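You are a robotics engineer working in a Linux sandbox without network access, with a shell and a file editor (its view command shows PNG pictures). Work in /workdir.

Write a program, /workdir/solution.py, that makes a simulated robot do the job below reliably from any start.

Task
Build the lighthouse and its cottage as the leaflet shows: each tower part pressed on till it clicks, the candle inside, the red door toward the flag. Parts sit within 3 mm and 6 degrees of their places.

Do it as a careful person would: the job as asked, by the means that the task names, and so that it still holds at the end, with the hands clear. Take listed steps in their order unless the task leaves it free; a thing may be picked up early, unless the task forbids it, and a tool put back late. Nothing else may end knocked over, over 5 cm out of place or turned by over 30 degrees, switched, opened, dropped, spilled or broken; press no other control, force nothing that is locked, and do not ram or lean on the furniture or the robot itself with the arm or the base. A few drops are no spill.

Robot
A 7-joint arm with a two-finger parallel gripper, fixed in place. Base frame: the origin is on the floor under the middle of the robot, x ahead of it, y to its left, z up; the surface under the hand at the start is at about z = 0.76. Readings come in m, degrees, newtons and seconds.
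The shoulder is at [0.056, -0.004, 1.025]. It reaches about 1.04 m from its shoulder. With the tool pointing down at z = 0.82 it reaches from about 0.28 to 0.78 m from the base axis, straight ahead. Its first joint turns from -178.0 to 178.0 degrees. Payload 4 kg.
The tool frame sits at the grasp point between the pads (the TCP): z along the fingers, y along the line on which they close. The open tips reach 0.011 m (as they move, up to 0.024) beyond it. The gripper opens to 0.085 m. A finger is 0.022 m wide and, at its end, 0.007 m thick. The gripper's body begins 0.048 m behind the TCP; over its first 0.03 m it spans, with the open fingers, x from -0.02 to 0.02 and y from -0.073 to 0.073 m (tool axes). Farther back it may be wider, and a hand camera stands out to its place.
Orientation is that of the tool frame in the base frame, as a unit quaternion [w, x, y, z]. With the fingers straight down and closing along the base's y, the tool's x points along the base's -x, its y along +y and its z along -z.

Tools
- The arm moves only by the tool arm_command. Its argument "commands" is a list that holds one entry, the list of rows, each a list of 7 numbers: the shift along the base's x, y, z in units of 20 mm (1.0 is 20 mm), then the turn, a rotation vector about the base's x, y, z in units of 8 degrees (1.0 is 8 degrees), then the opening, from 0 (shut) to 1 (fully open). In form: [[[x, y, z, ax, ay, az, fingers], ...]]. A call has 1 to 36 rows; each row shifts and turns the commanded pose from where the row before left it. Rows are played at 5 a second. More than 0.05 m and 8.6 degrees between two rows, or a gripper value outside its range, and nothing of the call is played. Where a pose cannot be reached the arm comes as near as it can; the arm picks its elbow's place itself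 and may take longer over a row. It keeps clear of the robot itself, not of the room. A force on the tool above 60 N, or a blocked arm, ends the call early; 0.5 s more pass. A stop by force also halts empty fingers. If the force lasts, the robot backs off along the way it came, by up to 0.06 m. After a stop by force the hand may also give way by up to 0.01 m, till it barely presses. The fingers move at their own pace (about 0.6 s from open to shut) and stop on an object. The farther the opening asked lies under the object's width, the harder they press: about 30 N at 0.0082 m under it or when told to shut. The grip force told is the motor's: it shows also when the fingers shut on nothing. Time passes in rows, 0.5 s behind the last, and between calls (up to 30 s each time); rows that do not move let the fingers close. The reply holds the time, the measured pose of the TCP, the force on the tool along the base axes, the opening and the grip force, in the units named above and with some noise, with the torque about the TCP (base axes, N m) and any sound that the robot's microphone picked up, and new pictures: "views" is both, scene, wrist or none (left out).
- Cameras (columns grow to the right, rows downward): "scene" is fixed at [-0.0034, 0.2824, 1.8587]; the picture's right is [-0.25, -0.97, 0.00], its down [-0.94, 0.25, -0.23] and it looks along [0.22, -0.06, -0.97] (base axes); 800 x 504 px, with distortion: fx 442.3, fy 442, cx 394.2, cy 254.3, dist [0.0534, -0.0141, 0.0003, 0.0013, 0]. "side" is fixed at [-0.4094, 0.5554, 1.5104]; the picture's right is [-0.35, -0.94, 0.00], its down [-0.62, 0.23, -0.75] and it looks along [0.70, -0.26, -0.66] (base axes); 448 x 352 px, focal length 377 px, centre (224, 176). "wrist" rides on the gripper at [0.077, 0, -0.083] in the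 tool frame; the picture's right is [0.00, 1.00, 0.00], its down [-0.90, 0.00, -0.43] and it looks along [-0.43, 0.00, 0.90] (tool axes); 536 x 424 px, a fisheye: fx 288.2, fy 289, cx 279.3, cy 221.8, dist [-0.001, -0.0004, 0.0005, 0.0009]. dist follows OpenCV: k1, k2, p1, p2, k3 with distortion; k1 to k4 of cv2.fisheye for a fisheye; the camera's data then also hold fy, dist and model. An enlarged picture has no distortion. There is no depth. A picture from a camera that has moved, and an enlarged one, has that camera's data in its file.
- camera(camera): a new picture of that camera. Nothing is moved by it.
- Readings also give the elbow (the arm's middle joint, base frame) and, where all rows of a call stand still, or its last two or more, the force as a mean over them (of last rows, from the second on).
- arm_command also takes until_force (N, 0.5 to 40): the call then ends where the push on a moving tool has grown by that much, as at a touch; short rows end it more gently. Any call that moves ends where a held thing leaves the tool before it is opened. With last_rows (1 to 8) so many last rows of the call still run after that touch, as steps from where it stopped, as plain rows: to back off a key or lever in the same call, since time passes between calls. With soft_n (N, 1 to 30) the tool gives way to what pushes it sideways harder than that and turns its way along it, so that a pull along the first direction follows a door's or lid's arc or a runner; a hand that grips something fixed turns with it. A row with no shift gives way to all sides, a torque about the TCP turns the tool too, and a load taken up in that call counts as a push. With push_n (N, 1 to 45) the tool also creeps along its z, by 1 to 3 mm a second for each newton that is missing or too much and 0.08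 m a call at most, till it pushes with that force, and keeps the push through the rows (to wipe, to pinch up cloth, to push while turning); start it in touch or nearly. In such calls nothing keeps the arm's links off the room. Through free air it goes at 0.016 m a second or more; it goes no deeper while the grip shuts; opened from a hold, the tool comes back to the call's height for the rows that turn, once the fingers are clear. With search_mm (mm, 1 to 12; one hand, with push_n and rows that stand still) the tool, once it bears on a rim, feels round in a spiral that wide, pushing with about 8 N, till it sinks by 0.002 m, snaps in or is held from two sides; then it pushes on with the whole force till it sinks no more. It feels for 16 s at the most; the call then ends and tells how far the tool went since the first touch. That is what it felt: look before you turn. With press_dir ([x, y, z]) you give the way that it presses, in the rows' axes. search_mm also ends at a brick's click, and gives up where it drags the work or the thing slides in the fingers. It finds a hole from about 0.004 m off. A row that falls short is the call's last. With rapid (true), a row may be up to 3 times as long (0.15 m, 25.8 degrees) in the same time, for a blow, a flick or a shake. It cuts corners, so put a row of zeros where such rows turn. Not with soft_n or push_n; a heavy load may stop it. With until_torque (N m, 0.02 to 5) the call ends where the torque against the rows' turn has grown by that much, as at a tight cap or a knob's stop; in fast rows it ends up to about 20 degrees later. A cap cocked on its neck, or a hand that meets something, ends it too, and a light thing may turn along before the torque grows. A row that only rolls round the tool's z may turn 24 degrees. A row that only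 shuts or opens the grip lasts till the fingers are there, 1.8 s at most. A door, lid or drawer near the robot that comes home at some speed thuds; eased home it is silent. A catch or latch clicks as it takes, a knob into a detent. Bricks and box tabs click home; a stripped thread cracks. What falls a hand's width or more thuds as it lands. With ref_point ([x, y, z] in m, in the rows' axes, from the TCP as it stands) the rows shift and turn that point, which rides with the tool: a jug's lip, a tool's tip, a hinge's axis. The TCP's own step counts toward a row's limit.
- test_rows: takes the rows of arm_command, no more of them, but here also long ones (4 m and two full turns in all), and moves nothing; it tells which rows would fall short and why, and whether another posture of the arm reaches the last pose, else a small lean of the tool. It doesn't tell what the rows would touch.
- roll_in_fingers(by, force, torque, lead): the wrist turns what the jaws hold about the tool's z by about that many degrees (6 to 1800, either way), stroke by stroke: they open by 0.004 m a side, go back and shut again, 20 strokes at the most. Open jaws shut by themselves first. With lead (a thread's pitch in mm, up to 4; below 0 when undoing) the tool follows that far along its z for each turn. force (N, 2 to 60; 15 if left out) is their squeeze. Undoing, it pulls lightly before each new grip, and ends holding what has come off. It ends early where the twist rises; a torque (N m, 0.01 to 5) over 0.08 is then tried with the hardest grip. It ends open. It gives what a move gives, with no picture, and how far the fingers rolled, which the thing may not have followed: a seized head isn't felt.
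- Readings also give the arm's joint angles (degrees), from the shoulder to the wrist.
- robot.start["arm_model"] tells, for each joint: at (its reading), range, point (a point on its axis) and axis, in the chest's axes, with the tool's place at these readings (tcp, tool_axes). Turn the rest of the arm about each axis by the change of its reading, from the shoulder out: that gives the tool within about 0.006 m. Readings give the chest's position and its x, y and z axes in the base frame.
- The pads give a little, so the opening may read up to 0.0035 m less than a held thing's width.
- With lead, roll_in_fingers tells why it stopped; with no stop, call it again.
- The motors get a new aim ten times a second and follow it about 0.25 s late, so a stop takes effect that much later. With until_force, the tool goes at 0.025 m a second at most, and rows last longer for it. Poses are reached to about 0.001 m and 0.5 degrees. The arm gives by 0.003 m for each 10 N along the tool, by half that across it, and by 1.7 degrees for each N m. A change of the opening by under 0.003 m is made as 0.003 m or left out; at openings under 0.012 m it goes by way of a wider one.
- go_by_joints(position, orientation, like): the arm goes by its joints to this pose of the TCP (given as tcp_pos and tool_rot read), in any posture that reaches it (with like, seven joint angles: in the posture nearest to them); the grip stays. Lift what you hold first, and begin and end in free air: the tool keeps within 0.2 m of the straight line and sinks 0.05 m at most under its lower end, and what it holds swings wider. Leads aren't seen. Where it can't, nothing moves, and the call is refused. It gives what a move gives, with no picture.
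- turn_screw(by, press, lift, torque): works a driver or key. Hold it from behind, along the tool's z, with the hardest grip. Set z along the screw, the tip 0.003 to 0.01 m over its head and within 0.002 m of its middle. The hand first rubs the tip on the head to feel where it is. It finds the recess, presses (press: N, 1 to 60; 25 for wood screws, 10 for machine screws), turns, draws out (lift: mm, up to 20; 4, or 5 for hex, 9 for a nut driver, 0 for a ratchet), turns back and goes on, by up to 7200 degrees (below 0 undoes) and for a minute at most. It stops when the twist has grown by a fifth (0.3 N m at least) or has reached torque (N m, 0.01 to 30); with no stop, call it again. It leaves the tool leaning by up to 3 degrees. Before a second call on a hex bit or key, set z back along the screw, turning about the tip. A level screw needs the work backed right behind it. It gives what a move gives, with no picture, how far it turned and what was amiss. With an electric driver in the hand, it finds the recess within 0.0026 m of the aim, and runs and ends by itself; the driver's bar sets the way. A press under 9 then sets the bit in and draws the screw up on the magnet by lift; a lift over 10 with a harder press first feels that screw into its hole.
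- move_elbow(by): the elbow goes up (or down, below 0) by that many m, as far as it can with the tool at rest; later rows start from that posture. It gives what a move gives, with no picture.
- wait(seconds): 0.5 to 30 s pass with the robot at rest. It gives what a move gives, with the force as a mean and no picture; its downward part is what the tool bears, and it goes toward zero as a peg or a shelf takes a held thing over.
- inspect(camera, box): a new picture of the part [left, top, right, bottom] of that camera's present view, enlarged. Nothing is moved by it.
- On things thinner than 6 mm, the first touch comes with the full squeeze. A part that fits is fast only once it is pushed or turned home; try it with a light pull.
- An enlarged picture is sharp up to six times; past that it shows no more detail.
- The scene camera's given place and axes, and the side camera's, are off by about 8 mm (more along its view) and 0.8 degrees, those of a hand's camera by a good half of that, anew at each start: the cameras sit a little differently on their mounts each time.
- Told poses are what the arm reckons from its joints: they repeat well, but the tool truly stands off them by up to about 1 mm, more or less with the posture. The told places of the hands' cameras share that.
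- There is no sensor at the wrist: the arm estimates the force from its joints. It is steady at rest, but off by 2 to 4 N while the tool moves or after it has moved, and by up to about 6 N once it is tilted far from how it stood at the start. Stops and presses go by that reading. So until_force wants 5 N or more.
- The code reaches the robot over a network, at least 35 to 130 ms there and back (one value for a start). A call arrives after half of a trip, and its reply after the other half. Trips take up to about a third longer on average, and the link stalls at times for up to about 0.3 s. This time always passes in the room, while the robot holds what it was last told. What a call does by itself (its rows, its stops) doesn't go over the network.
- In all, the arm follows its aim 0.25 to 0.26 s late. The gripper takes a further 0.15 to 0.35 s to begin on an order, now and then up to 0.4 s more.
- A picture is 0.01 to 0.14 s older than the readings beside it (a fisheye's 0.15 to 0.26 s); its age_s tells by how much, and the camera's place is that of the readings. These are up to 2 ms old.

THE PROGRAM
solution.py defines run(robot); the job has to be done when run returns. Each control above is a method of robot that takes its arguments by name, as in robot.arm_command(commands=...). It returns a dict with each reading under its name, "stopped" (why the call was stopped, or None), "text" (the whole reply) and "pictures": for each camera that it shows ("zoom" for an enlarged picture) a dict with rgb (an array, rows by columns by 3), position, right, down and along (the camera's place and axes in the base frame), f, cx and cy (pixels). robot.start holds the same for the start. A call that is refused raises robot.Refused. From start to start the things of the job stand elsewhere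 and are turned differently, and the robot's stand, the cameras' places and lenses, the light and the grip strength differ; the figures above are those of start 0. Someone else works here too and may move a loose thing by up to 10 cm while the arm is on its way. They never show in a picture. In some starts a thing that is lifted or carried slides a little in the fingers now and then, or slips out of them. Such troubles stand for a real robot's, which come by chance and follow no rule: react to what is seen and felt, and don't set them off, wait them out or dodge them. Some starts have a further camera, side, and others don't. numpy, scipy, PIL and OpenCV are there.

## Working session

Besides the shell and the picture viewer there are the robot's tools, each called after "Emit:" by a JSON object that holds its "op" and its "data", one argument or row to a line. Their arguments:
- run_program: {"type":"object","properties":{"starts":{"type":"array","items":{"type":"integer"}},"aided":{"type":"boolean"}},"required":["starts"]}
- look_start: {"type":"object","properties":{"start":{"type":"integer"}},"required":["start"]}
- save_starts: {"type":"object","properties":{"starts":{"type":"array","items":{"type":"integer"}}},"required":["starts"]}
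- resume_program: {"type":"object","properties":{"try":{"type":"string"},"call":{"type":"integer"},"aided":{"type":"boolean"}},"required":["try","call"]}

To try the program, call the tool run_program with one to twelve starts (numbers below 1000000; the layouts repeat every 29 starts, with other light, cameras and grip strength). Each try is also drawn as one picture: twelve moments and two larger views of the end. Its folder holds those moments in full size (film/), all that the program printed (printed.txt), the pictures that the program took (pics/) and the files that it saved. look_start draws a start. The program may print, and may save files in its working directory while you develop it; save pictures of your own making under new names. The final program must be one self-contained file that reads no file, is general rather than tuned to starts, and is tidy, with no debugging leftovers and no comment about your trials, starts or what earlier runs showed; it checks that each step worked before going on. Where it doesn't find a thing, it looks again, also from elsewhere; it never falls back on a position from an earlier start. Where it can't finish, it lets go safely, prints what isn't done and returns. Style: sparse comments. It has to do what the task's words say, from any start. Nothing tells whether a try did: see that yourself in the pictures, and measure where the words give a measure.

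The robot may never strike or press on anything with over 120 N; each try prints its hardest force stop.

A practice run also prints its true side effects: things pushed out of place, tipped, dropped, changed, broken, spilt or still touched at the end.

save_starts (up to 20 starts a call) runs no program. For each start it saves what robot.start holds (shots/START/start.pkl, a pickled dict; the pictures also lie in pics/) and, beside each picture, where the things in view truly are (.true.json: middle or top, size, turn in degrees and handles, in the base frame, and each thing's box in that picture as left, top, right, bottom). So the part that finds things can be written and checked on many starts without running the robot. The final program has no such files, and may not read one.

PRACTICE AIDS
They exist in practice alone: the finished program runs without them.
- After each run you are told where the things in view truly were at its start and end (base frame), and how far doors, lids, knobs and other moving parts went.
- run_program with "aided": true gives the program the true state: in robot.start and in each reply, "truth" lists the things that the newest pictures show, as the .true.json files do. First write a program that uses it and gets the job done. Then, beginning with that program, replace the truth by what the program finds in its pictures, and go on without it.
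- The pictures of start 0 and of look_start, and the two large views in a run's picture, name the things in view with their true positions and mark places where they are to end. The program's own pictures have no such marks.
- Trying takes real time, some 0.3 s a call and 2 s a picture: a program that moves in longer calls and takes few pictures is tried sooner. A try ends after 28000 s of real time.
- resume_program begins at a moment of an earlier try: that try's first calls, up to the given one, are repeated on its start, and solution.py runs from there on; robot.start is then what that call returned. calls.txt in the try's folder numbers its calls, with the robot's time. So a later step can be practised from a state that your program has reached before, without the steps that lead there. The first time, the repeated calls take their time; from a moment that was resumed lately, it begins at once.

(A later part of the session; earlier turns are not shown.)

```bash
cd /workdir && cat src/k_job.py
```

```text
# ---------------------------------------------------------------- the job

TRIES = 20


class Builder:
    def __init__(self, robot):
        self.world = World()
        self.arm = Mover(robot, self.world)
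        self.scout, self.planner = Scout(robot, self.arm, self.world), Planner(self.world, self.arm.model)
        self.part, self.move, self.grasp = None, None, None

    def holding(self):
        return max(self.move.width - 0.0045, 0.002) < self.arm.gap < self.move.width + 0.004

    def held_pose(self):
        return self.arm.pose @ self.grasp.inv()

    def back_off(self, stance):
        tool = self.arm.pose
        self.arm.follow([tool.shifted(-stance.back * tool.R[:, 2])], 0.012)

    def reach_for(self, part, move):
        """Brings the open fingers round a part, after a last look at it."""
        arm, take, shape, others = self.arm, move.take, part.shape, self.world.things(part)
        arm.opening = take.opening
        arm.travel(take.tool.shifted(-take.back * take.tool.R[:, 2]))
        view = arm.look(part.pose(shape.middle), shape.radius + 0.012)
        seen = fit(shape, part.pose, [view], (1.5, 1, 0.7, 0.5, 0.3), stiffness_of(1, 3, 2, 1), others)
        if in_sight(shape, seen, view, others) > 0.4:
            if appraise(shape, seen, [view], others) < 0.18 or seen.apart(part.pose)[0] > 0.004:
                raise Trouble("it has moved")
            part.pose = fit(shape, seen, part.views + [view], (0.7, 0.5, 0.3), others=others)
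        tool = part.pose @ move.grasp
        part.failed.append(tool)
        way = tool.R[:, 2]
        near = tool.shifted(-0.006 * way)
        arm.settle(tool.shifted(-take.back * way), 0.7 * MM)
        if not arm.follow([near], 0.005, until_force=9):
            arm.creep(way, (near.p - arm.pose.p) @ way)
        if arm.pose.apart(near)[0] < 0.003:
            arm.settle(near, 0.6 * MM)
            arm.creep(way, (tool.p - arm.pose.p) @ way)
        if arm.pose.apart(tool)[0] > 0.0035:
            self.back_off(take)
            raise Trouble("the fingers met something")

    def take(self, part, move):
        self.reach_for(part, move)
        arm = self.arm
        arm.grip(0)
        tool = arm.pose
        self.part, self.move = part, move
        self.grasp = Pose(move.grasp.R, part.pose.into(tool.p) - move.grasp.R[:, 1] * (
            (part.pose.into(tool.p) - move.grasp.p) @ move.grasp.R[:, 1]))
        if not self.holding():
            self.let_go(move.take)
            raise Trouble("the fingers missed it")
        part.handled = True
        part.lose()
        arm.load = self.grasp.into(part.shape.skin[thinned(part.shape.skin, 0.008)])

    def let_go(self, stance):
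        """Eases off, opens the fingers and draws back."""
        arm, part = self.arm, self.part
        arm.ease_off()
        part.pose = self.held_pose() if self.holding() else part.pose
        self.part, arm.load = None, arm.load[:0]
        arm.grip(stance.opening)
        self.back_off(stance)

    def check_grasp(self, view):
        """Finds how the part sits in the fingers; it may have slid."""
        if not self.holding():
            raise Trouble("it slipped out")
        shape, guess, tool = self.part.shape, self.held_pose(), self.arm.pose
        fits = [fit(shape, guess, [view], (1.5, 1, 0.7, 0.5, 0.3, 0.2), stiffness_of(1, 2, 2, 2))]
        if appraise(shape, fits[0], [view]) < 0.4:
            for x, z, degrees in itertools.product((0, -0.005, 0.005), (0, 0.005, 0.01), (0, -12, 12)):
                start = guess.turned(turn(tool.R[:, 1], degrees), tool.p).shifted(tool.R @ [x, 0, z])
                fits.append(fit(shape, start, [view], (2, 1.5, 1, 0.7, 0.5, 0.3, 0.2), stiffness_of(4, 4, 3, 3)))
        score, pose = max(((appraise(shape, pose, [view]), pose) for pose in fits), key=lambda f: f[0])
        if score < 0.15:
            raise Trouble("it sits askew in the fingers")
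        self.grasp = pose.inv() @ tool

    def look_at_load(self):
        view = self.arm.look(self.held_pose()(self.part.shape.middle), self.part.shape.radius + 0.012)
        self.check_grasp(view)
        return view

    def lift(self):
        if not self.arm.follow([self.arm.pose.shifted(Z * 0.025)], 0.008) or not self.holding():
            raise Trouble("it slipped out")

    def hover(self, tool, aside):
        """Carries the part to a pose beside another, or as little above it as keeps the way between them clear."""
        for _ in range(12):
            if self.arm.berth([tool.shifted(aside * share) for share in (0, 0.5, 1)]) > 0.012:
                break
            tool = tool.shifted(Z * 0.008)
        self.arm.travel(tool.shifted(aside))

    def set_down(self, target, stance):
        """Lowers the part on to the table or a board till that bears it."""
        arm = self.arm
        arm.travel((target @ self.grasp).shifted(Z * 0.02))
        arm.creep(-Z, 0.023)
        self.let_go(stance)

    def restage(self, part, move):
        self.take(part, move)
        self.lift()
        self.arm.travel(move.leave.tool.shifted(Z * 0.03))
        self.look_at_load()
        self.set_down(move.target, move.leave)
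        part.staged, part.failed = True, []

    def line_up(self, seat):
        """Brings the part just over its seat, given in the island's frame; gives the tool's pose when it is home."""
        arm, world, part = self.arm, self.world, self.part
        for _ in range(3):
            home = world.island @ seat @ self.grasp
            self.hover(home.shifted(Z * (part.entry + HOVER)), -0.05 * part.stands * unit(level(home.R[:, 0])))
            view = arm.look(world.island(seat.p + Z * part.entry), 0.075)
            if not self.scout.check_island(view, [(part.shape, self.held_pose())]):
                continue
            self.look_at_load()
            over = (world.island @ seat @ self.grasp).shifted(Z * (part.entry + 0.005))
            if not arm.follow([Pose(over.R, level(over.p) + Z * arm.pose.p[2])]) or not arm.follow([over], 0.005,
                                                                                                    until_force=9):
                raise Trouble("it met something over its seat")
            self.look_at_load()
            home = world.island @ seat @ self.grasp
            arm.settle(home.shifted(Z * (part.entry + 0.004)))
            return home
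        raise Trouble("the island keeps moving")

    def slide_on(self, home):
        """Lowers the part on to its seat; tells whether it went all the way."""
        arm = self.arm
        for _ in range(4):
            arm.creep(-Z, arm.pose.p[2] - home.p[2] + 0.003)
            height = arm.pose.p[2] - home.p[2]
            if height < 0.003:
                return True
            if height > self.part.entry + 0.004 or not self.holding() or not arm.feel_for_hole():
                break
        return False

    def fit_on(self, part, move):
        arm, seat = self.arm, self.world.island.inv() @ move.target
        self.take(part, move)
        self.lift()
        for _ in range(3):
            if self.slide_on(self.line_up(seat)):
                break
            arm.ease_off()
            arm.follow([arm.pose.shifted(Z * 0.02)], 0.005)
        else:
            raise Trouble("it does not go on")
        self.let_go(move.leave)
        part.pose, part.failed, part.presses = self.world.island @ seat, [], 0

    def press(self, part):
        """Presses on a seated part's top, harder each time, till it clicks."""
        arm, stance = self.arm, self.planner.pressing(part)
        if not stance:
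            raise Trouble("the fingers cannot get on to it")
        wanted = 1 + sum(other.clicked for other in self.world.parts if other is not part)
        arm.opening, top = stance.opening, stance.tool
        arm.travel(top.shifted(Z * stance.back))
        if arm.follow([top.shifted(Z * 0.008)], 0.008, until_force=9):
            arm.settle(top.shifted(Z * 0.008))
        arm.creep(-Z, arm.pose.p[2] - top.p[2] + 0.006)
        touched = abs(arm.pose.p[2] - top.p[2]) < 0.004
        for force in (27, 33, 39, 45) if touched else ():
            arm.push(Pose(top.R, arm.pose.p), force)
            if arm.snaps >= wanted:
                break
        arm.ease_off()
        arm.follow([arm.pose.shifted(Z * stance.back)], 0.012)
        if not touched:
            raise Trouble("its top is not where it should be")
        part.clicked, part.presses = arm.snaps >= wanted, part.presses + 1

    def bring(self, part):
        """Puts a part on its seat or, if the hand cannot do that in one go, lays it ready on a board."""
        planner, staged = self.planner, part.staged
        part.staged = False
        if move := not staged and planner.to_seat(part, 4 if part.stands else 5.5):
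            self.fit_on(part, move)
        elif move := not staged and planner.to_board(part, 14):
            self.restage(part, move)
        elif move := planner.to_seat(part, 10):
            self.fit_on(part, move)
        elif move := planner.to_board(part, 24):
            self.restage(part, move)
        else:
            raise Trouble("the fingers cannot get round it")

    def turn_flag(self, part):
        """Turns the standing flag till the pennant points as in the leaflet. It may spin as the fingers shut."""
        arm, world = self.arm, self.world
        target = Pose(world.island.R, part.pose.p)
        part.pose = Pose(turn(Z, heading(part.pose.R[:, 0])), part.pose.p)
        move = self.planner.move(part, [(target, 0)], 0, 14)
        if not move:
            raise Trouble("the fingers cannot get round it")
        self.take(part, move)
        for _ in range(3):
            tool, guess = arm.pose, self.held_pose()
            view = arm.look(guess(Z * 0.065), 0.05)
            score, seen = max(sightings_at_seat(part, guess, [view], world), key=lambda f: f[0])
            if score > 0.25:
                self.grasp = Pose(turn(Z, heading(seen.R[:, 0])), guess.p).inv() @ tool
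            planned = roll_of(move.leave.tool) - roll_of(tool)
            degrees = planned + wrap(heading(target.R[:, 0]) - heading(self.held_pose().R[:, 0]) - planned)
            if abs(degrees) < 1:
                break
            arm.follow([tool.turned(turn(Z, degrees * share), guess.p) for share in np.linspace(0.2, 1, 5)])
        self.let_go(move.leave)

    def attempt(self, part, degrees):
        """Looks at a part and does the next thing that it needs; tells whether no more is to be done to it."""
        self.scout.locate(part)
        aside, above, tilt, yaw = self.world.misfit(part)
        if max(aside, above) > 0.0035 or tilt > 5 or (part.stands and yaw > degrees):
            self.bring(part)
        elif part.clicks:
            self.press(part)
            return part.clicked or part.presses >= 3
        elif yaw > degrees:
            self.turn_flag(part)
        else:
            return True
        return False

    def recover(self):
        """Frees the hand: a part that is still held goes back to where it was taken."""
        part, arm = self.part, self.arm
        if not part:
            return
        arm.grip(0)
        if arm.gap > 0.002:
            try:
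                arm.follow([arm.pose.shifted(Z * 0.02)], 0.008)
                return self.set_down(self.move.take.tool @ self.move.grasp.inv(), self.move.take)
            except Trouble:
                arm.grip(0)
        if arm.gap > 0.002:
            arm.follow([arm.pose.shifted(-Z * 0.35)], 0.005, True, until_force=6)
            arm.creep(-Z, 0.012)
        part.last_at = arm.pose.p
        self.let_go(self.move.take)

    def build(self, part):
        """Works at a part till it is seen to be in place."""
        part.placed, troubles = False, []
        for count in range(TRIES):
            try:
                if self.attempt(part, 3.5 if count < TRIES / 2 else 5.5):
                    part.placed, part.views = True, []
                    self.world.move_island(self.world.island)
                    return
            except Trouble as trouble:
                self.recover()
                troubles.append(str(trouble))
                if troubles.count(NOWHERE) > 1:
                    break
        raise Trouble(f"the {part.name}: {troubles[-1] if troubles else 'it does not sit right'}")


def run(robot):
    builder = Builder(robot)
    parts = builder.world.parts
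    try:
        builder.scout.survey()
        for part in parts + [part for part in parts if part.name in ("flag", "roof")]:
            builder.build(part)
    except Trouble as trouble:
        print(f"Stopped, {trouble}.")
    for part in parts:
        if not part.placed:
            print(f"Not in place: the {part.name}.")
        elif part.clicks and not part.clicked:
            print(f"In place, but not heard to click: the {part.name}.")
```

```bash
cd /workdir && cat src/i_plan.py src/f_world.py
```

```text
# ---------------------------------------------------------------- choosing grasps

def lack(room, wanted):
    return np.clip(1 - room / wanted, 0, 2) ** 2


@functools.lru_cache(maxsize=None)
def pad_places(width, bottom, top, pitch):
    """Where the TCP may be, in the plane of a band's axis, for the pads to cover it; with a cost, best first."""
    R, tip = DOWN @ turn(Y, pitch), tip_reach(width * MM) / MM
    axis = np.outer(np.linspace(bottom, top, 24), Z)
    step = np.clip((top - bottom) / 8, 1.5, 4)
    across = np.arange(-int(18 / step), int(18 / step) + 1) * step
    places = axis.mean(0) - box(across, [0], tip - np.arange(-10, min(width, 26), 0.9)) @ R.T
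    x, _, z = ((axis - places[:, None]) @ R).transpose(2, 0, 1)
    held = np.clip(np.min([11 - np.abs(x), tip - z, z - tip + 36], 0) / 4, 0, 1)
    length = held.mean(1) * (top - bottom)
    off_middle, depth = ((held * a).sum(1) / (held.sum(1) + 1e-9) for a in (x, tip - z))
    cost = 6 / np.clip(length, 0.1, 20) + (off_middle / 9) ** 2 + (depth / 40) ** 2
    order = [i for i in np.argsort(cost) if length[i] > 3.5]
    return places[order] * MM, cost[order]


def pads_clear(part, R, places, width):
    """For each TCP place, whether the pads would shut on nothing wider than the band."""
    skin, tip = part.shape.skin @ R, tip_reach(width * MM)
    x, _, z = (skin[np.abs(skin[:, 1]) > (width / 2 + 1.2) * MM] - (places @ R)[:, None]).transpose(2, 0, 1)
    return ~((np.abs(x) < 0.0125) & (z < tip + 0.002) & (z > tip - 0.04)).any(1)


def graze(width):
    """How far the finger tips may be aimed into the ground: a thin thing is taken with them brushing it."""
    return Z * 1.8 * MM * (width < 20)


class Grips:
    """All the ways to set the hand round a part, in the part's frame, up to an angle with its axis.

    At an angle of 0 only those are kept from which the camera sees the part's front.
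    """

    def __init__(self, part, steepest):
        self.kinds = [(band, pitch, direction) for band in part.bands for direction in band[3]
                      for pitch in range(-165, 181, 15)
                      if abs(pitch) <= steepest and (steepest or abs(wrap(direction)) <= 40)]
        self.turns = np.array([turn(Z, direction) @ DOWN @ turn(Y, pitch) for _, pitch, direction in self.kinds])
        heights = np.array([(band[1] + band[2]) / 2 * MM for band, _, _ in self.kinds])
        self.places = np.outer(heights, Z) - 0.018 * self.turns[:, :, 2]
        self.costs = np.abs(heights - part.shape.middle[2]) / 0.1 + [
            0.2 * part.bands.index(band) + (band[0] < 10) + part.stands * 0.6 * min(abs(pitch) / 15, 1.5)
            for band, pitch, _ in self.kinds]


grips_of = functools.lru_cache(maxsize=None)(Grips)


class Stance:
    """The hand round a part: its pose, the opening it comes and goes with and how far back it is clear."""

    def __init__(self, tool, opening, back, cost):
        self.tool, self.opening, self.back, self.cost = tool, opening, back, cost


class Move:
    """A way to take a part and set it down at target; grasp is the tool's pose in the part's frame."""

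    def __init__(self, grasp, width, take, leave, target, cost):
        self.grasp, self.width, self.take, self.leave, self.target, self.cost = grasp, width, take, leave, target, cost


class Planner:
    def __init__(self, world, model):
        self.world, self.model = world, model

    def unease(self, grips, pose, chosen=slice(None)):
        """A cheap measure of how awkward each grip is for the arm."""
        at = pose(grips.places[chosen])
        x, y, z = np.moveaxis(pose.R @ grips.turns[chosen], -1, 0)
        out = unit(at * [1, 1, 0])
        side = x + x[:, 2:] / (1.001 - z[:, 2:]) * (z - Z)
        roll = np.degrees(np.arccos(np.clip((unit(side) * out).sum(1), -1, 1)))
        tilt = np.degrees(np.arccos(np.clip(-z[:, 2], -1, 1)))
        stretch = np.linalg.norm(self.model.wrist(at, z), axis=1) - SPAN
        return ((tilt / 50) ** 2 + 99 * (tilt > 68) + (y[:, 2] / 0.4) ** 2 + np.minimum((z * out).sum(1), 0) ** 2
                + roll / 600 + (np.maximum(roll - 80, 0) / 60) ** 2
                + 0.5 * np.maximum(1 + stretch / 0.03, 0) ** 2 + 99 * (stretch > 0.005))

    def tip_costs(self, part, pose, R, places, width):
        """For each TCP place, how tight it is for the finger tips."""
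        across = np.outer([-1, 1], np.array([0.5, 5, 10]) + width / 2).ravel()
        tips = box([-11, 0, 11], across, [0]) * MM + Z * tip_reach(width * MM)
        points = pose(places[:, None] + tips @ R.T).reshape(-1, 3)
        room, clear = (a.reshape(len(places), -1).min(1) for a in (
            self.world.room(points + graze(width), self.world.bodies(part), 0.004), self.world.clear_of_clutter(points)))
        return 0.6 * lack(room, 3 * MM) + 99 * (room < 0) + 4 * lack(clear, 0.012)

    def stance(self, part, pose, grasp, width, rise=0.0):
        """How the hand fits round a part at a pose, or None."""
        world, tool = self.world, pose @ grasp
        skin = grasp.into(part.shape.skin)
        back = max(tip_reach(width * MM) - skin[np.abs(skin[:, 0]) < 0.02, 2].min() + 0.012, 0.035)
        beneath = [BOARD, SHORE] + [other.shape for other in world.parts if rise and other.placed and other.stands]
        low_bodies = [body for body in world.bodies(part) if body[0] in beneath]
        tall_bodies = [body for body in world.bodies(part) if body[0] not in beneath]
        best = None
        for play, price in ((18, 0), (11, 0.15), (6, 0.6)):
            gap = int(min(width + play, OPEN / MM))
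            (opened, berth), (shut, shut_berth) = hand_cloud(gap), hand_cloud(int(width))
            sweep = np.vstack([opened - Z * back * share for share in (0, 0.33, 0.67, 1)])
            if world.room(grasp(sweep), [(part.shape, Pose())], 0.002, False).min() < 1.5 * MM:
                continue
            points, berth = tool(np.vstack([sweep, shut])), np.r_[np.tile(berth, 4), shut_berth]
            low = (world.room(points + graze(width), low_bodies, 0.014) - berth).min()
            beside = (world.room(points, tall_bodies, 0.014, False) - berth).min()
            if low < -0.3 * MM or beside < 1.5 * MM:
                continue
            crowding = (0.3 * lack(low, 2 * MM) + 2 * lack(beside, 7 * MM)
                        + 4 * lack(world.clear_of_clutter(points).min(), 0.012))
            if best is None or price + crowding < best.cost:
                best = Stance(tool, gap * MM, back, price + crowding)
            if crowding < 0.15:
                break
        for shift in (0 * Z, -back * tool.R[:, 2], Z * (rise + 0.02)) if best else ():
            joints = self.model.solve(tool.shifted(shift))
            if joints is None:
                return None
            best.cost += strain(joints) / 3
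        return best

    def move(self, part, targets, steepest, limit, rise=0.0):
        """The best Move from the part's pose to one of (pose, cost), or None."""
        grips, pose = grips_of(part, steepest), part.pose
        here = grips.costs + self.unease(grips, pose)
        for tool in part.failed:
            here += 1.2 * (((pose.R @ grips.turns) * tool.R).sum((1, 2)) > 2.9)
        chosen = np.flatnonzero(here < limit)
        if not targets or not len(chosen):
            return None
        totals = here[chosen, None] + np.array([cost + self.unease(grips, at, chosen) for at, cost in targets]).T
        best = None
        for n in np.argsort(totals.min(1)):
            (band, pitch, direction), R, total = grips.kinds[chosen[n]], grips.turns[chosen[n]], totals[n]
            places, costs = pad_places(*band[:3], pitch)
            if total.min() + costs[0] > limit:
                continue
            places = places @ turn(Z, direction).T
            tight, takes = self.tip_costs(part, pose, R, places, band[0]), {}
            usable = tight < 99
            usable[usable] = pads_clear(part, R, places[usable], band[0])
            places, costs, tight = places[usable], costs[usable], tight[usable]
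            for k in np.argsort(total)[:6] if len(places) else ():
                if total[k] + costs[0] + 0.05 > limit:
                    break
                target = targets[k][0]
                tighter = np.maximum(tight, self.tip_costs(part, target, R, places, band[0]))
                i = np.argmin(costs + tighter)
                grasp, cost = Pose(R, places[i]), total[k] + costs[i] + 99 * (tighter[i] >= 99)
                if cost + 0.05 > limit:
                    continue
                if i not in takes:
                    takes[i] = self.stance(part, pose, grasp, band[0])
                if not takes[i] or cost + takes[i].cost + 0.05 > limit:
                    break
                leave = self.stance(part, target, grasp, band[0], rise)
                if leave and cost + takes[i].cost + leave.cost < limit:
                    limit = cost + takes[i].cost + leave.cost
                    best = Move(grasp, band[0] * MM, takes[i], leave, target, limit)
        return best

    def seats(self, part):
        """The flag may go in at any turn, to be set right afterwards."""
        return [(self.world.island @ part.seat @ Pose(turn(Z, yaw)), 0 if part.stands or not yaw else 0.6)
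                for yaw in range(0, 360, part.stands and part.period or 15)]

    def to_seat(self, part, limit):
        return self.move(part, self.seats(part), part.steepest, limit, part.entry + HOVER)

    def pressing(self, part):
        """How the finger tips can bear on the top of a seated part, or None."""
        world, gap = self.world, part.press_gap
        skin, stances = part.shape.skin, []
        top, flat = part.pose(Z * skin[:, 2].max()), skin[skin[:, 2] > skin[:, 2].max() - MM, 0].max() > 0.005
        others = [(other.shape, other.pose) for other in world.parts if other.pose and not world.in_tower(other)]
        for tilt, roll in itertools.product((0, 8, 16, 24, 32), range(-90, 91, 30)):
            R = hand_turn(-Z, roll, top) @ turn(Y, tilt)
            tool = Pose(R, top - R @ [-0.011 * bool(tilt and flat), 0, tip_reach(gap * MM)])
            joints, room = self.model.solve(tool.shifted(Z * 0.03)), world.room(tool(hand_cloud(gap)[0]), others).min()
            if joints is not None and room > 0.003:
                cost = tilt / 16 + abs(roll) / 300 + strain(joints) + 2 * lack(room, 0.015)
                stances.append(Stance(tool, gap * MM, 0.03, cost))
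        return min(stances, key=lambda stance: stance.cost, default=None)

    def free_spots(self, part):
        """Up to three roomy places on the boards."""
        world = self.world
        places = np.vstack([board(grid(0 * Z, 0.091, 0.015)) for board in world.boards])
        room = world.room(places + Z * 0.015, [b for b in world.bodies(part) if b[0] is not BOARD], 0.08, False)
        cost = -room + 0.3 * np.maximum(np.abs(np.linalg.norm(places[:, :2], axis=1) - 0.6) - 0.08, 0)
        cost += 0.04 * np.linalg.norm(places - part.pose.p, axis=1)
        spots = []
        for place in places[np.argsort(cost)]:
            if len(spots) < 3 and all(np.linalg.norm(place - spot) > 0.06 for spot in spots):
                spots.append(place)
        return spots

    def resting(self, part, rests, onward, steepest):
        """Poses clear of other things on a board, each with the cost of going on from it to one of onward."""
        others = [body for body in self.world.bodies(part) if body[0] is not BOARD]
        shape, grips, targets = part.shape, grips_of(part, steepest), []
        then = grips.costs + np.min([cost + self.unease(grips, at) for at, cost in onward], 0)
        for (rank, spot), rest, yaw in itertools.product(enumerate(self.free_spots(part)), rests, range(0, 360, 30)):
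            pose = standing(shape, turn(Z, yaw) @ rest).shifted(spot)
            if self.world.room(pose(shape.skin[some(len(shape.skin), 150)]), others, 0.02, False).min() > 0.012:
                targets.append((pose, 0.2 * rank + (then + self.unease(grips, pose)).min()))
        return [(pose, 2 * (cost - min(cost for _, cost in targets))) for pose, cost in targets]

    def to_board(self, part, limit):
        """The best Move to a place and turn on a board from which the part is easier to take, or None."""
        ready = self.resting(part, part.rests[:1] if part.stands else part.rests, self.seats(part), part.steepest)
        move = self.move(part, ready, 180, limit)
        if move or not ready or not part.stands or angle(part.pose.R[:, 2], Z) < 60:
            return move
        rolls = [turn(X, 90) @ turn(Z, yaw) for yaw in range(0, 360, 30 if part.round else 90)]
        return self.move(part, self.resting(part, rolls, ready, 180), 180, limit)


# ---------------------------------------------------------------- the table

CELL, CELLS = 0.01, 241


class World:
    """What is known of the table and the things on it."""

    def __init__(self):
        self.table, self.parts = 0.76, kit()
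        self.island, self.holder, self.boards = None, None, []
        self.places = grid(Z * self.table, CELL * (CELLS // 2 + 0.1), CELL)
        self.cloth, self.bare = np.zeros((2, CELLS * CELLS), bool)
        self.top, self.clutter = np.ones((CELLS, CELLS), np.uint8), np.ones((CELLS, CELLS))

    def ground(self):
        bodies = [(BOARD, board) for board in self.boards] + [(HOLDER, self.holder)]
        return [body for body in bodies + [(SHORE, self.island), (ISLAND, self.island)] if body[1]]

    def things(self, without=None):
        return [(part.shape, part.pose) for part in self.parts if part.pose and part is not without]

    def bodies(self, without=None):
        return self.ground() + self.things(without)

    def assembly(self):
        """The island with the parts that are in place."""
        return Group([(ISLAND, Pose())] + [(part.shape, part.seat) for part in self.parts if part.placed])

    def move_island(self, pose):
        self.island = Pose(turn(Z, heading(pose.R[:, 0])), pose.p)
        for part in self.parts:
            if part.placed:
                part.pose = self.island @ part.seat

    def misfit(self, part):
        """How far a part is from its seat: sideways, in height, in tilt and in turn."""
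        pose = (self.island @ part.seat).inv() @ part.pose
        yaw = wrap(heading(pose.R[:, 0]), part.period) if part.period else 0
        return np.linalg.norm(pose.p[:2]), pose.p[2], angle(pose.R[:, 2], Z), abs(yaw)

    def at_seat(self, part):
        return np.linalg.norm(part.pose.p - self.island(part.seat.p)) < 0.02 and angle(part.pose.R[:, 2], Z) < 30

    def in_tower(self, part):
        return np.allclose(part.seat.p[:2] / MM, TOWER_AT) and self.at_seat(part)

    def floor(self, points):
        """The likely height of the ground under each point."""
        on_island = SHORE.distance(self.island.into(points) * [1, 1, 0] - Z * MM) < 0
        return self.table + np.where(on_island, GRASS, 0.7 * BOARD_TOP)

    def map_table(self, views):
        """Finds the cloth's extent, and the large patches that show no cloth, wood or grass: the other things."""
        places = self.places
        for view in views:
            cloth, wood, grass = (view.tint(hue, places) > 0.6 for hue in ("cloth", "wood", "grass"))
            seen = cloth | wood | grass
            seen[seen] = ~view.covered(places[seen])
            self.cloth, self.bare = self.cloth | (seen & cloth), self.bare | seen
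        self.bare |= self.room(places + Z * 0.006, self.ground(), 0.005) < 0.004
        cloth, strange = (cv2.medianBlur(m.reshape(CELLS, CELLS).astype(np.uint8), 3) for m in (self.cloth, ~self.bare))
        self.top = cv2.fillConvexPoly(0 * cloth, cv2.convexHull(cv2.findNonZero(cloth)), 1)
        middle = places[self.top.ravel() > 0].mean(0)
        in_front = (places - middle) @ unit(level(middle)) < 0
        strange &= self.top | ~in_front.reshape(CELLS, CELLS)
        large = cv2.morphologyEx(strange, cv2.MORPH_OPEN, np.ones((7, 7)))
        for _ in range(3):
            large = strange & cv2.dilate(large, np.ones((3, 3)))
        outside, inside = (cv2.distanceTransform(m, cv2.DIST_L2, 5) for m in (1 - large, large))
        self.clutter = np.minimum(outside - inside + large - 0.5, CELLS) * CELL

    @staticmethod
    def read(chart, points):
        return map_coordinates(chart, points[:, :2].T / CELL + CELLS // 2, float, order=1, mode="nearest")

    def clear_of_clutter(self, points):
        """How far each point is from the other things on the table, which are low or lean back."""
        height = points[:, 2] - self.table
        return np.maximum(self.read(self.clutter, points) + 0.5 * np.maximum(height - 0.08, 0), height - 0.3)

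    def open_table(self, points):
        near_top = cv2.dilate(self.top, np.ones((3, 3)))
        return (self.read(near_top, points) > 0.5) & (self.read(self.clutter, points) > -0.02)

    def room(self, points, bodies, reach=0.05, table=True):
        """How far each point is from the bodies and the table, up to reach."""
        room = np.minimum(points[:, 2] - self.table, reach) if table else np.full(len(points), reach)
        for shape, pose in bodies:
            near = np.linalg.norm(points - pose(shape.middle), axis=1) < shape.radius + reach
            if near.any():
                room[near] = np.minimum(room[near], shape.distance(pose.into(points[near])))
        return room
```

```bash
cd /workdir && cat dev/spy.py dev/res.py dev/exp.sh dev/x5.py dev/log.sh dev/ed.py; ls dev runs | head -150
```

```text
import pickle, time, traceback, sys
np.set_printoptions(precision=1, suppress=True, linewidth=200)
_NAMES={'cottage':'white cottage','flag':'yellow flag pole','roof':'blue cottage roof','gallery':'blue gallery','candle':'battery candle','lantern':'clear lantern','dome':'red dome'}
_S=dict(home=Pose(),n=0,T={},clock=0,log=[],b=None,seen=set())
def _say(*a): print('%4d %4.0f'%(_S['n'],_S['clock']),*a,flush=True)
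class _Robot:
    def __init__(s,r): s.r=r
    def __getattr__(s,k):
        f=getattr(s.r,k)
        if k in('start','Refused'): return f
        def g(**kw):
            _S['n']+=1
            try: r=f(**kw)
            except s.r.Refused as e: _say('REFUSED',k,e); raise
            _S['clock']=r.get('clock',_S['clock'])
            if k=='inspect':
                _S['seen']=set()
                if r.get('heard'): _say('HEARD in inspect',r['heard'])
                for t in r.get('truth',[]) or []: _S['T'][t['name']]=t; _S['seen'].add(t['name'])
                a=_S['b'].arm
                _S['log'].append(dict(n=_S['n'],told=(a.told.R,a.told.p),gap=a.gap,kw=kw,pic={k:v for k,v in r['pictures']['zoom'].items() if k!='rgb'},truth=r.get('truth'),who=[f.name for f in traceback.extract_stack()[-9:-1]]))
            elif k=='test_rows':
                if 'every row' not in r['text']: _say('  test_rows:',r['text'][:300].replace('\n',' '))
            elif (r.get('stopped') and 'as was asked' not in r['stopped']) or r.get('heard'):
                _say('  ','stop:',str(r.get('stopped')).replace('stopped in ','').replace('the force on the tool changed by as much as was asked','asked')[:60].split(';')[0],'heard:',r.get('heard'),'F',r['contact_force'],'gap',r['finger_gap'])
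            return r
        return g
def _err(part,pose):
    t=_S['T'].get(_NAMES.get(part.name,part.name))
    if not t or not pose: return 'no truth' if pose else 'NO POSE'
    c=pose(part.shape.middle); off=_S.get('off',np.zeros(3))
    return 'd%s tilt %.1f/%s yaw %.0f/%s%s'%((c-off-t['centre'])*1e3,angle(pose.R[:,2],Z),t['tilt'],heading(pose.R[:,0]),t['yaw'],'' if t['name'] in _S['seen'] else ' (old)')
def _wrap(cls,name,after=None,before=None):
    f=getattr(cls,name)
    def g(self,*a,**k):
        if before: before(self,*a)
        t=time.process_time()
        try: r=f(self,*a,**k)
        except Trouble as e:
            if name in('attempt','survey','travel'): _say('TROUBLE in',name,':',e)
            raise
        if after: after(self,r,time.process_time()-t,*a)
        return r
    setattr(cls,name,g)
def _desc(m):
    if not m: return 'NONE'
    f=lambda s:'tilt %.0f roll %.0f op %.0f c%.2f'%(angle(s.tool.R[:,2],-Z),roll_of(s.tool),s.opening*1e3,s.cost)
    return 'w%.0f pitch %.0f tip %s | %s | %s | %.2f'%(m.width*1e3,angle(m.grasp.R[:,2],-Z),(m.grasp(Z*tip_reach(m.width))*1e3).round(),f(m.take),f(m.leave),m.cost)
def _isl(w):
    t=_S['T'].get('rocky island')
    return t and '%s %.1f'%((w.island.p-_S.get('off',0)-[*t['centre'][:2],.79])*1e3,wrap(heading(w.island.R[:,0])-t['yaw']))
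def _gauged(s,r,t,*a):
    _say('gauge',r,_isl(s.world),'mount',np.degrees(rotvec(s.arm.mount.R)),(s.arm.mount(CAMERA.p)-CAMERA.p)*1e3)
    t=_S['T'].get('rocky island'); _S['mount']=(s.arm.mount.R,s.arm.mount.p)
    if t: _S['off']=s.world.island.p-[*t['centre'][:2],.79]
_wrap(Scout,'gauge',_gauged)
_wrap(Scout,'survey',lambda s,r,t:_say('survey %.0fs boards %d holder %s missing'%(t,len(s.world.boards),bool(s.world.holder)),[p.name for p in s.world.parts if not p.pose]))
_wrap(Scout,'confirm',lambda s,r,t,p:_say(' confirm',p.name,r,_err(p,p.pose),'%.2f'%appraise(p.shape,p.pose,p.views,s.world.things(p)) +(' seat %s'%(np.array(s.world.misfit(p))*[1e3,1e3,1,1]) if s.world.at_seat(p) else '') if r else ''))
_wrap(Scout,'refit_island',lambda s,r,t,v,o:len(v)>1 and _say('  refit',r,_isl(s.world)))
_wrap(Scout,'scan',lambda s,r,t,c:_say(' scan',c*1e3,[p.name for p in s.world.parts if not p.pose]))
_wrap(Part,'lose',lambda s,r,t:traceback.extract_stack()[-3].name=='take' or _say(' LOST',s.name))
_wrap(Scout,'check_island',lambda s,r,t,v,held=():_say(' island',r,_isl(s.world),'%.2f'%appraise(s.world.assembly(),s.world.island,[v],held,False)))
_wrap(Planner,'to_seat',lambda s,r,t,*a:_say(' to_seat',_desc(r),'%.1fs'%t))
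_wrap(Planner,'to_board',lambda s,r,t,*a:_say(' to_board',_desc(r),'%.1fs'%t))
_wrap(Builder,'attempt',None,lambda s,p,d:_say('==',p.name))
_wrap(Builder,'turn_flag',lambda s,r,t,p:_say(' turned flag'))
_wrap(Builder,'set_down',None,lambda s,t,st:_S.update(home=t@s.grasp))
_wrap(Builder,'restage',lambda s,r,t,p,m:_say(' RESTAGED',p.name))
_wrap(Mover,'travel')
_wrap(Builder,'back_off',None,lambda s,st:traceback.extract_stack()[-3].name=='reach_for' and _say('  MET at',(s.arm.pose.p-st.tool.p)*1e3,'F',s.arm.force))
_wrap(Builder,'reach_for',lambda s,r,t,p,m:_say(' reach',_err(p,p.pose),'tool err',(s.arm.pose.p-(p.pose@m.grasp).p)*1e3,'F',s.arm.force,'q',s.arm.joints.round()))
_wrap(Builder,'take',lambda s,r,t,p,m:_say(' took gap %.1f'%(s.arm.gap*1e3)))
def _cg(s,r,t,v):
    d=_S['g0'].inv()@s.grasp; s_=s.part.shape
    _say(' grasp change',(d.inv()(_S['g0'].into(s_.middle))-_S['g0'].into(s_.middle))*1e3,np.degrees(rotvec(d.R.T)),'%.2f'%appraise(s_,s.held_pose(),[v]),_err(s.part,s.held_pose()))
_wrap(Builder,'check_grasp',_cg,lambda s,v:_S.update(g0=s.grasp))
_wrap(Builder,'line_up',lambda s,r,t,seat:_say(' lined up',(s.arm.pose.p-r.p)*1e3,'%.1f'%s.arm.pose.apart(r)[1],'F',s.arm.force))
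_wrap(Builder,'slide_on',lambda s,r,t,h:_say(' slid',r,(s.arm.pose.p-h.p)*1e3,'F',s.arm.force),lambda s,h:_S.update(home=h))
_wrap(Builder,'press',lambda s,r,t,p:_say(' press',p.clicked,s.arm.snaps))
_wrap(Mover,'untwist',lambda s,r,t:_say(' UNTWIST',s.joints.round()))
_wrap(Arm,'creep',lambda s,r,t,w,l:traceback.extract_stack()[-3].name!='reach_for' and _say('   creep',(s.pose.p-_S['home'].p)*1e3,'%.1f'%s.pose.apart(_S['home'])[1],'F',s.force))
def _pr(s,r,t,p):
    if r: _S['home']=r.tool; _say(' pressing tilt %.0f roll %.0f c%.2f'%(angle(r.tool.R[:,2],-Z),roll_of(r.tool),r.cost))
_wrap(Planner,'pressing',_pr)
_wrap(Arm,'push',lambda s,r,t,p,f:f>10 and _say('   push',f,_S['p0'],'->',(s.pose.p-_S['home'].p)*1e3,'%.1f'%s.pose.apart(_S['home'])[1],'F',s.force,'gap %.1f'%(s.gap*1e3)),lambda s,p,f:_S.update(p0=(s.pose.p-_S['home'].p)*1e3))
_wrap(Arm,'feel_for_hole',lambda s,r,t:_say('   FEEL',r,_S['n']-_S['n0'],_S['f0'],(s.pose.p-_S['home'].p)*1e3,'F',s.force),lambda s:_S.update(n0=_S['n'],f0=(s.pose.p-_S['home'].p)*1e3))
_wrap(Arm,'ease_off',lambda s,r,t:np.linalg.norm(s.force)>4 and _say('   eased',(s.pose.p-_S['home'].p)*1e3,'F',s.force))
_sas=sightings_at_seat
def sightings_at_seat(part,guess,views,world):
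    r=_sas(part,guess,views,world)
    if len(views)==1:
        sc,p=max(r,key=lambda f:f[0]); _say('   in hand %.2f guess yaw %.0f'%(sc,heading(guess.R[:,0])),_err(part,p),'rel %.0f'%wrap(heading(p.R[:,0])-heading(views[0].tool.R[:,0])),'F',_S['b'].arm.force)
    return r
_wrap(Builder,'take',None,lambda s,p,m:p.name=='flag' and _say(' move',_desc(m)))
_init=Builder.__init__
def _binit(s,r): _S['b']=s; _init(s,r)
Builder.__init__=_binit
_run=run
def run(robot):
    for t in robot.start.get('truth',[]) or []: _S['T'][t['name']]=t
    try: _run(_Robot(robot))
    except Exception: print(traceback.format_exc())
    _say('END cpu %.0f'%time.process_time(),[p.name for p in _S['b'].world.parts if not p.placed])
    T=_S['T']; i=T.get('rocky island')
    if i:
        I=Pose(turn(Z,i['yaw']),[*i['centre'][:2],.79]); out=[]
        for p in _S['b'].world.parts:
            t=T.get(_NAMES.get(p.name,p.name)); d=(I.into(t['centre'])-p.seat(p.shape.middle))*1e3; y=wrap(t['yaw']-i['yaw'],p.period) if p.period else 0
            out.append('%s %.0f/%.0f/%d/%.0f'%(''.join(w[0] for w in p.name.split()) if ' ' in p.name else p.name[:3],np.hypot(*d[:2]),d[2],t['tilt'],y))
        _say('FINAL',' '.join(out))
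    pickle.dump(dict(log=_S['log'],mount=_S.get('mount')),open('log.pkl','wb'))
    print('\n'*3000)

import pickle,sys
np.set_printoptions(precision=1, suppress=True, linewidth=200)
class R2:
    def __init__(s,r,n):
        s.r=r; st=pickle.load(open(f'/workdir/shots/{n}/start.pkl','rb')); s.start=st; s.now=r.start
    def __getattr__(s,k): return getattr(s.r,k)
def resumed(robot,n,run,opening):
    r=R2(robot,n); b=Builder(r); a=b.arm; a.note(r.now); a.aim=a.told; a.opening=opening
    a.mount=Pose(*pickle.load(open(f'/workdir/runs/{run}/log.pkl','rb'))['mount'])
    return r,b,a
def brief(r,p0):
    print(r['clock'],'d',(np.array(r['tcp_pos'])-p0.p)*1e3,'rot',np.degrees(rotvec(told_pose(r).R@p0.R.T)),'F',r['contact_force'],'M',r['moment'],r.get('heard'),str(r['stopped'])[:80],flush=True)
#!/bin/sh
cd /workdir; cat src/*.py dev/res.py dev/$1.py > solution.py; python3 -m py_compile solution.py
def run(robot):
    r,b,a=resumed(robot,12,'018_start12',0.022); p0=a.told
    note=a.note
    def n(o): note(o); brief(o,p0)
    a.note=n
    top=a.pose; a.follow([top.shifted(Z*.02)]); a.grip(.076)
    g=top.shifted(-Z*(.017+tip_reach(.022)-tip_reach(.058))); a.follow([g],.004); a.settle(g); a.grip(0); g=a.pose
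    s0=a.snaps
    print('LIFT 30')
    a.follow([g.shifted(Z*.03)],.004); a.settle(g.shifted(Z*.011)); a.creep(-Z,.014)
    if a.pose.p[2]>g.p[2]+.003: print('FEEL',a.feel_for_hole()); a.creep(-Z,a.pose.p[2]-g.p[2]+.003)
    a.push(Pose(g.R,a.pose.p),16); a.push(Pose(g.R,a.pose.p),22); a.push(Pose(g.R,a.pose.p),28); a.ease_off()
    print('snaps',a.snaps-s0)
    a.grip(.085); a.follow([g.shifted(Z*.08)])
    if a.snaps>s0: return
    print('SIDE')
    at=np.array([g.p[0],g.p[1],.846]); out=unit(level(at))
    d=unit(out*np.sin(np.radians(72))-Z*np.cos(np.radians(72)))
    side=Pose(hand_turn(d,0,at),at-d*.008)
    pre=side.shifted(-out*.09)
    a.note=note
    way=[g.shifted(Z*.08-out*.1),Pose(pre.R,pre.p+Z*.12),pre]
    print(robot.test_rows(commands=[a.rows(way,1,170)])['text'])
    a.follow(way); a.settle(pre); print(a.joints)
    p0=side
    a.note=n
    a.follow([side],.006); a.settle(side); a.grip(0); g=a.pose
    for f in (10,16,22,28):
        a.push(Pose(g.R,a.pose.p),f)
    a.ease_off(); a.grip(.085); a.follow([pre])
#!/bin/sh
# short log of a run
grep -v '^$' /workdir/runs/$1/printed.txt | cut -c1-${2:-160}
def sub(f,a,b,n=1):
    s=open('/workdir/'+f).read(); assert a in s,(f,a); open('/workdir/'+f,'w').write(s.replace(a,b,n))
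def between(f,a,b,new):
    s=open('/workdir/'+f).read(); i=s.index(a); j=s.index(b,i) if b else len(s); open('/workdir/'+f,'w').write(s[:i]+new+s[j:])
dev:
b0.py
ba.py
ba2.py
base0.py
boards.pkl
c1.py
c2.py
c3.py
c4.py
c5.py
c6.py
c7.py
c8.py
dims.py
e1.py
e2.py
e3.py
e4.py
ed.py
exp.sh
fix2.pkl
g1.py
g2.py
g3.py
g4.py
g5.py
g6.py
g7.py
g8.py
g9.py
k1.py
lib.py
log.sh
ls.py
mounts.pkl
off.py
p1.py
p2.py
p3.py
p4.py
res.py
rz.py
rz2.py
s1.py
seen.pkl
sheet.py
slid.py
spy.py
stock0.pkl
stock10.pkl
stock11.pkl
stock13.pkl
stock14.pkl
stock16.pkl
stock19.pkl
stock3.pkl
stock6.pkl
stock9.pkl
sum.py
t1.py
v.py
vis0.py
x1.py
x2.py
x3.py
x4.py
x5.py

runs:
002_start1
003_start1
004_start2
005_start2
006_start2
007_start2
008_start0
008_start9
009_start10
009_start11
009_start13
009_start14
009_start16
009_start19
009_start3
009_start6
010_start0
010_start6
011_start0
011_start6
012_start6
013_start6
014_start0
014_start6
015_start6
016_start1
016_start10
016_start19
016_start2
016_start3
016_start4
016_start5
016_start9
017_start1
017_start10
017_start19
017_start3
017_start4
017_start9
018_start11
018_start12
018_start13
018_start14
018_start15
018_start16
018_start17
018_start18
018_start7
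018_start8
019_start12
020_start14
021_start12
022_start0
022_start10
022_start12
022_start14
022_start16
022_start2
022_start3
022_start5
022_start8
022_start9
023_start16
023_start31
023_start32
023_start35
023_start36
023_start38
023_start39
023_start41
023_start45
023_start48
024_start12
```

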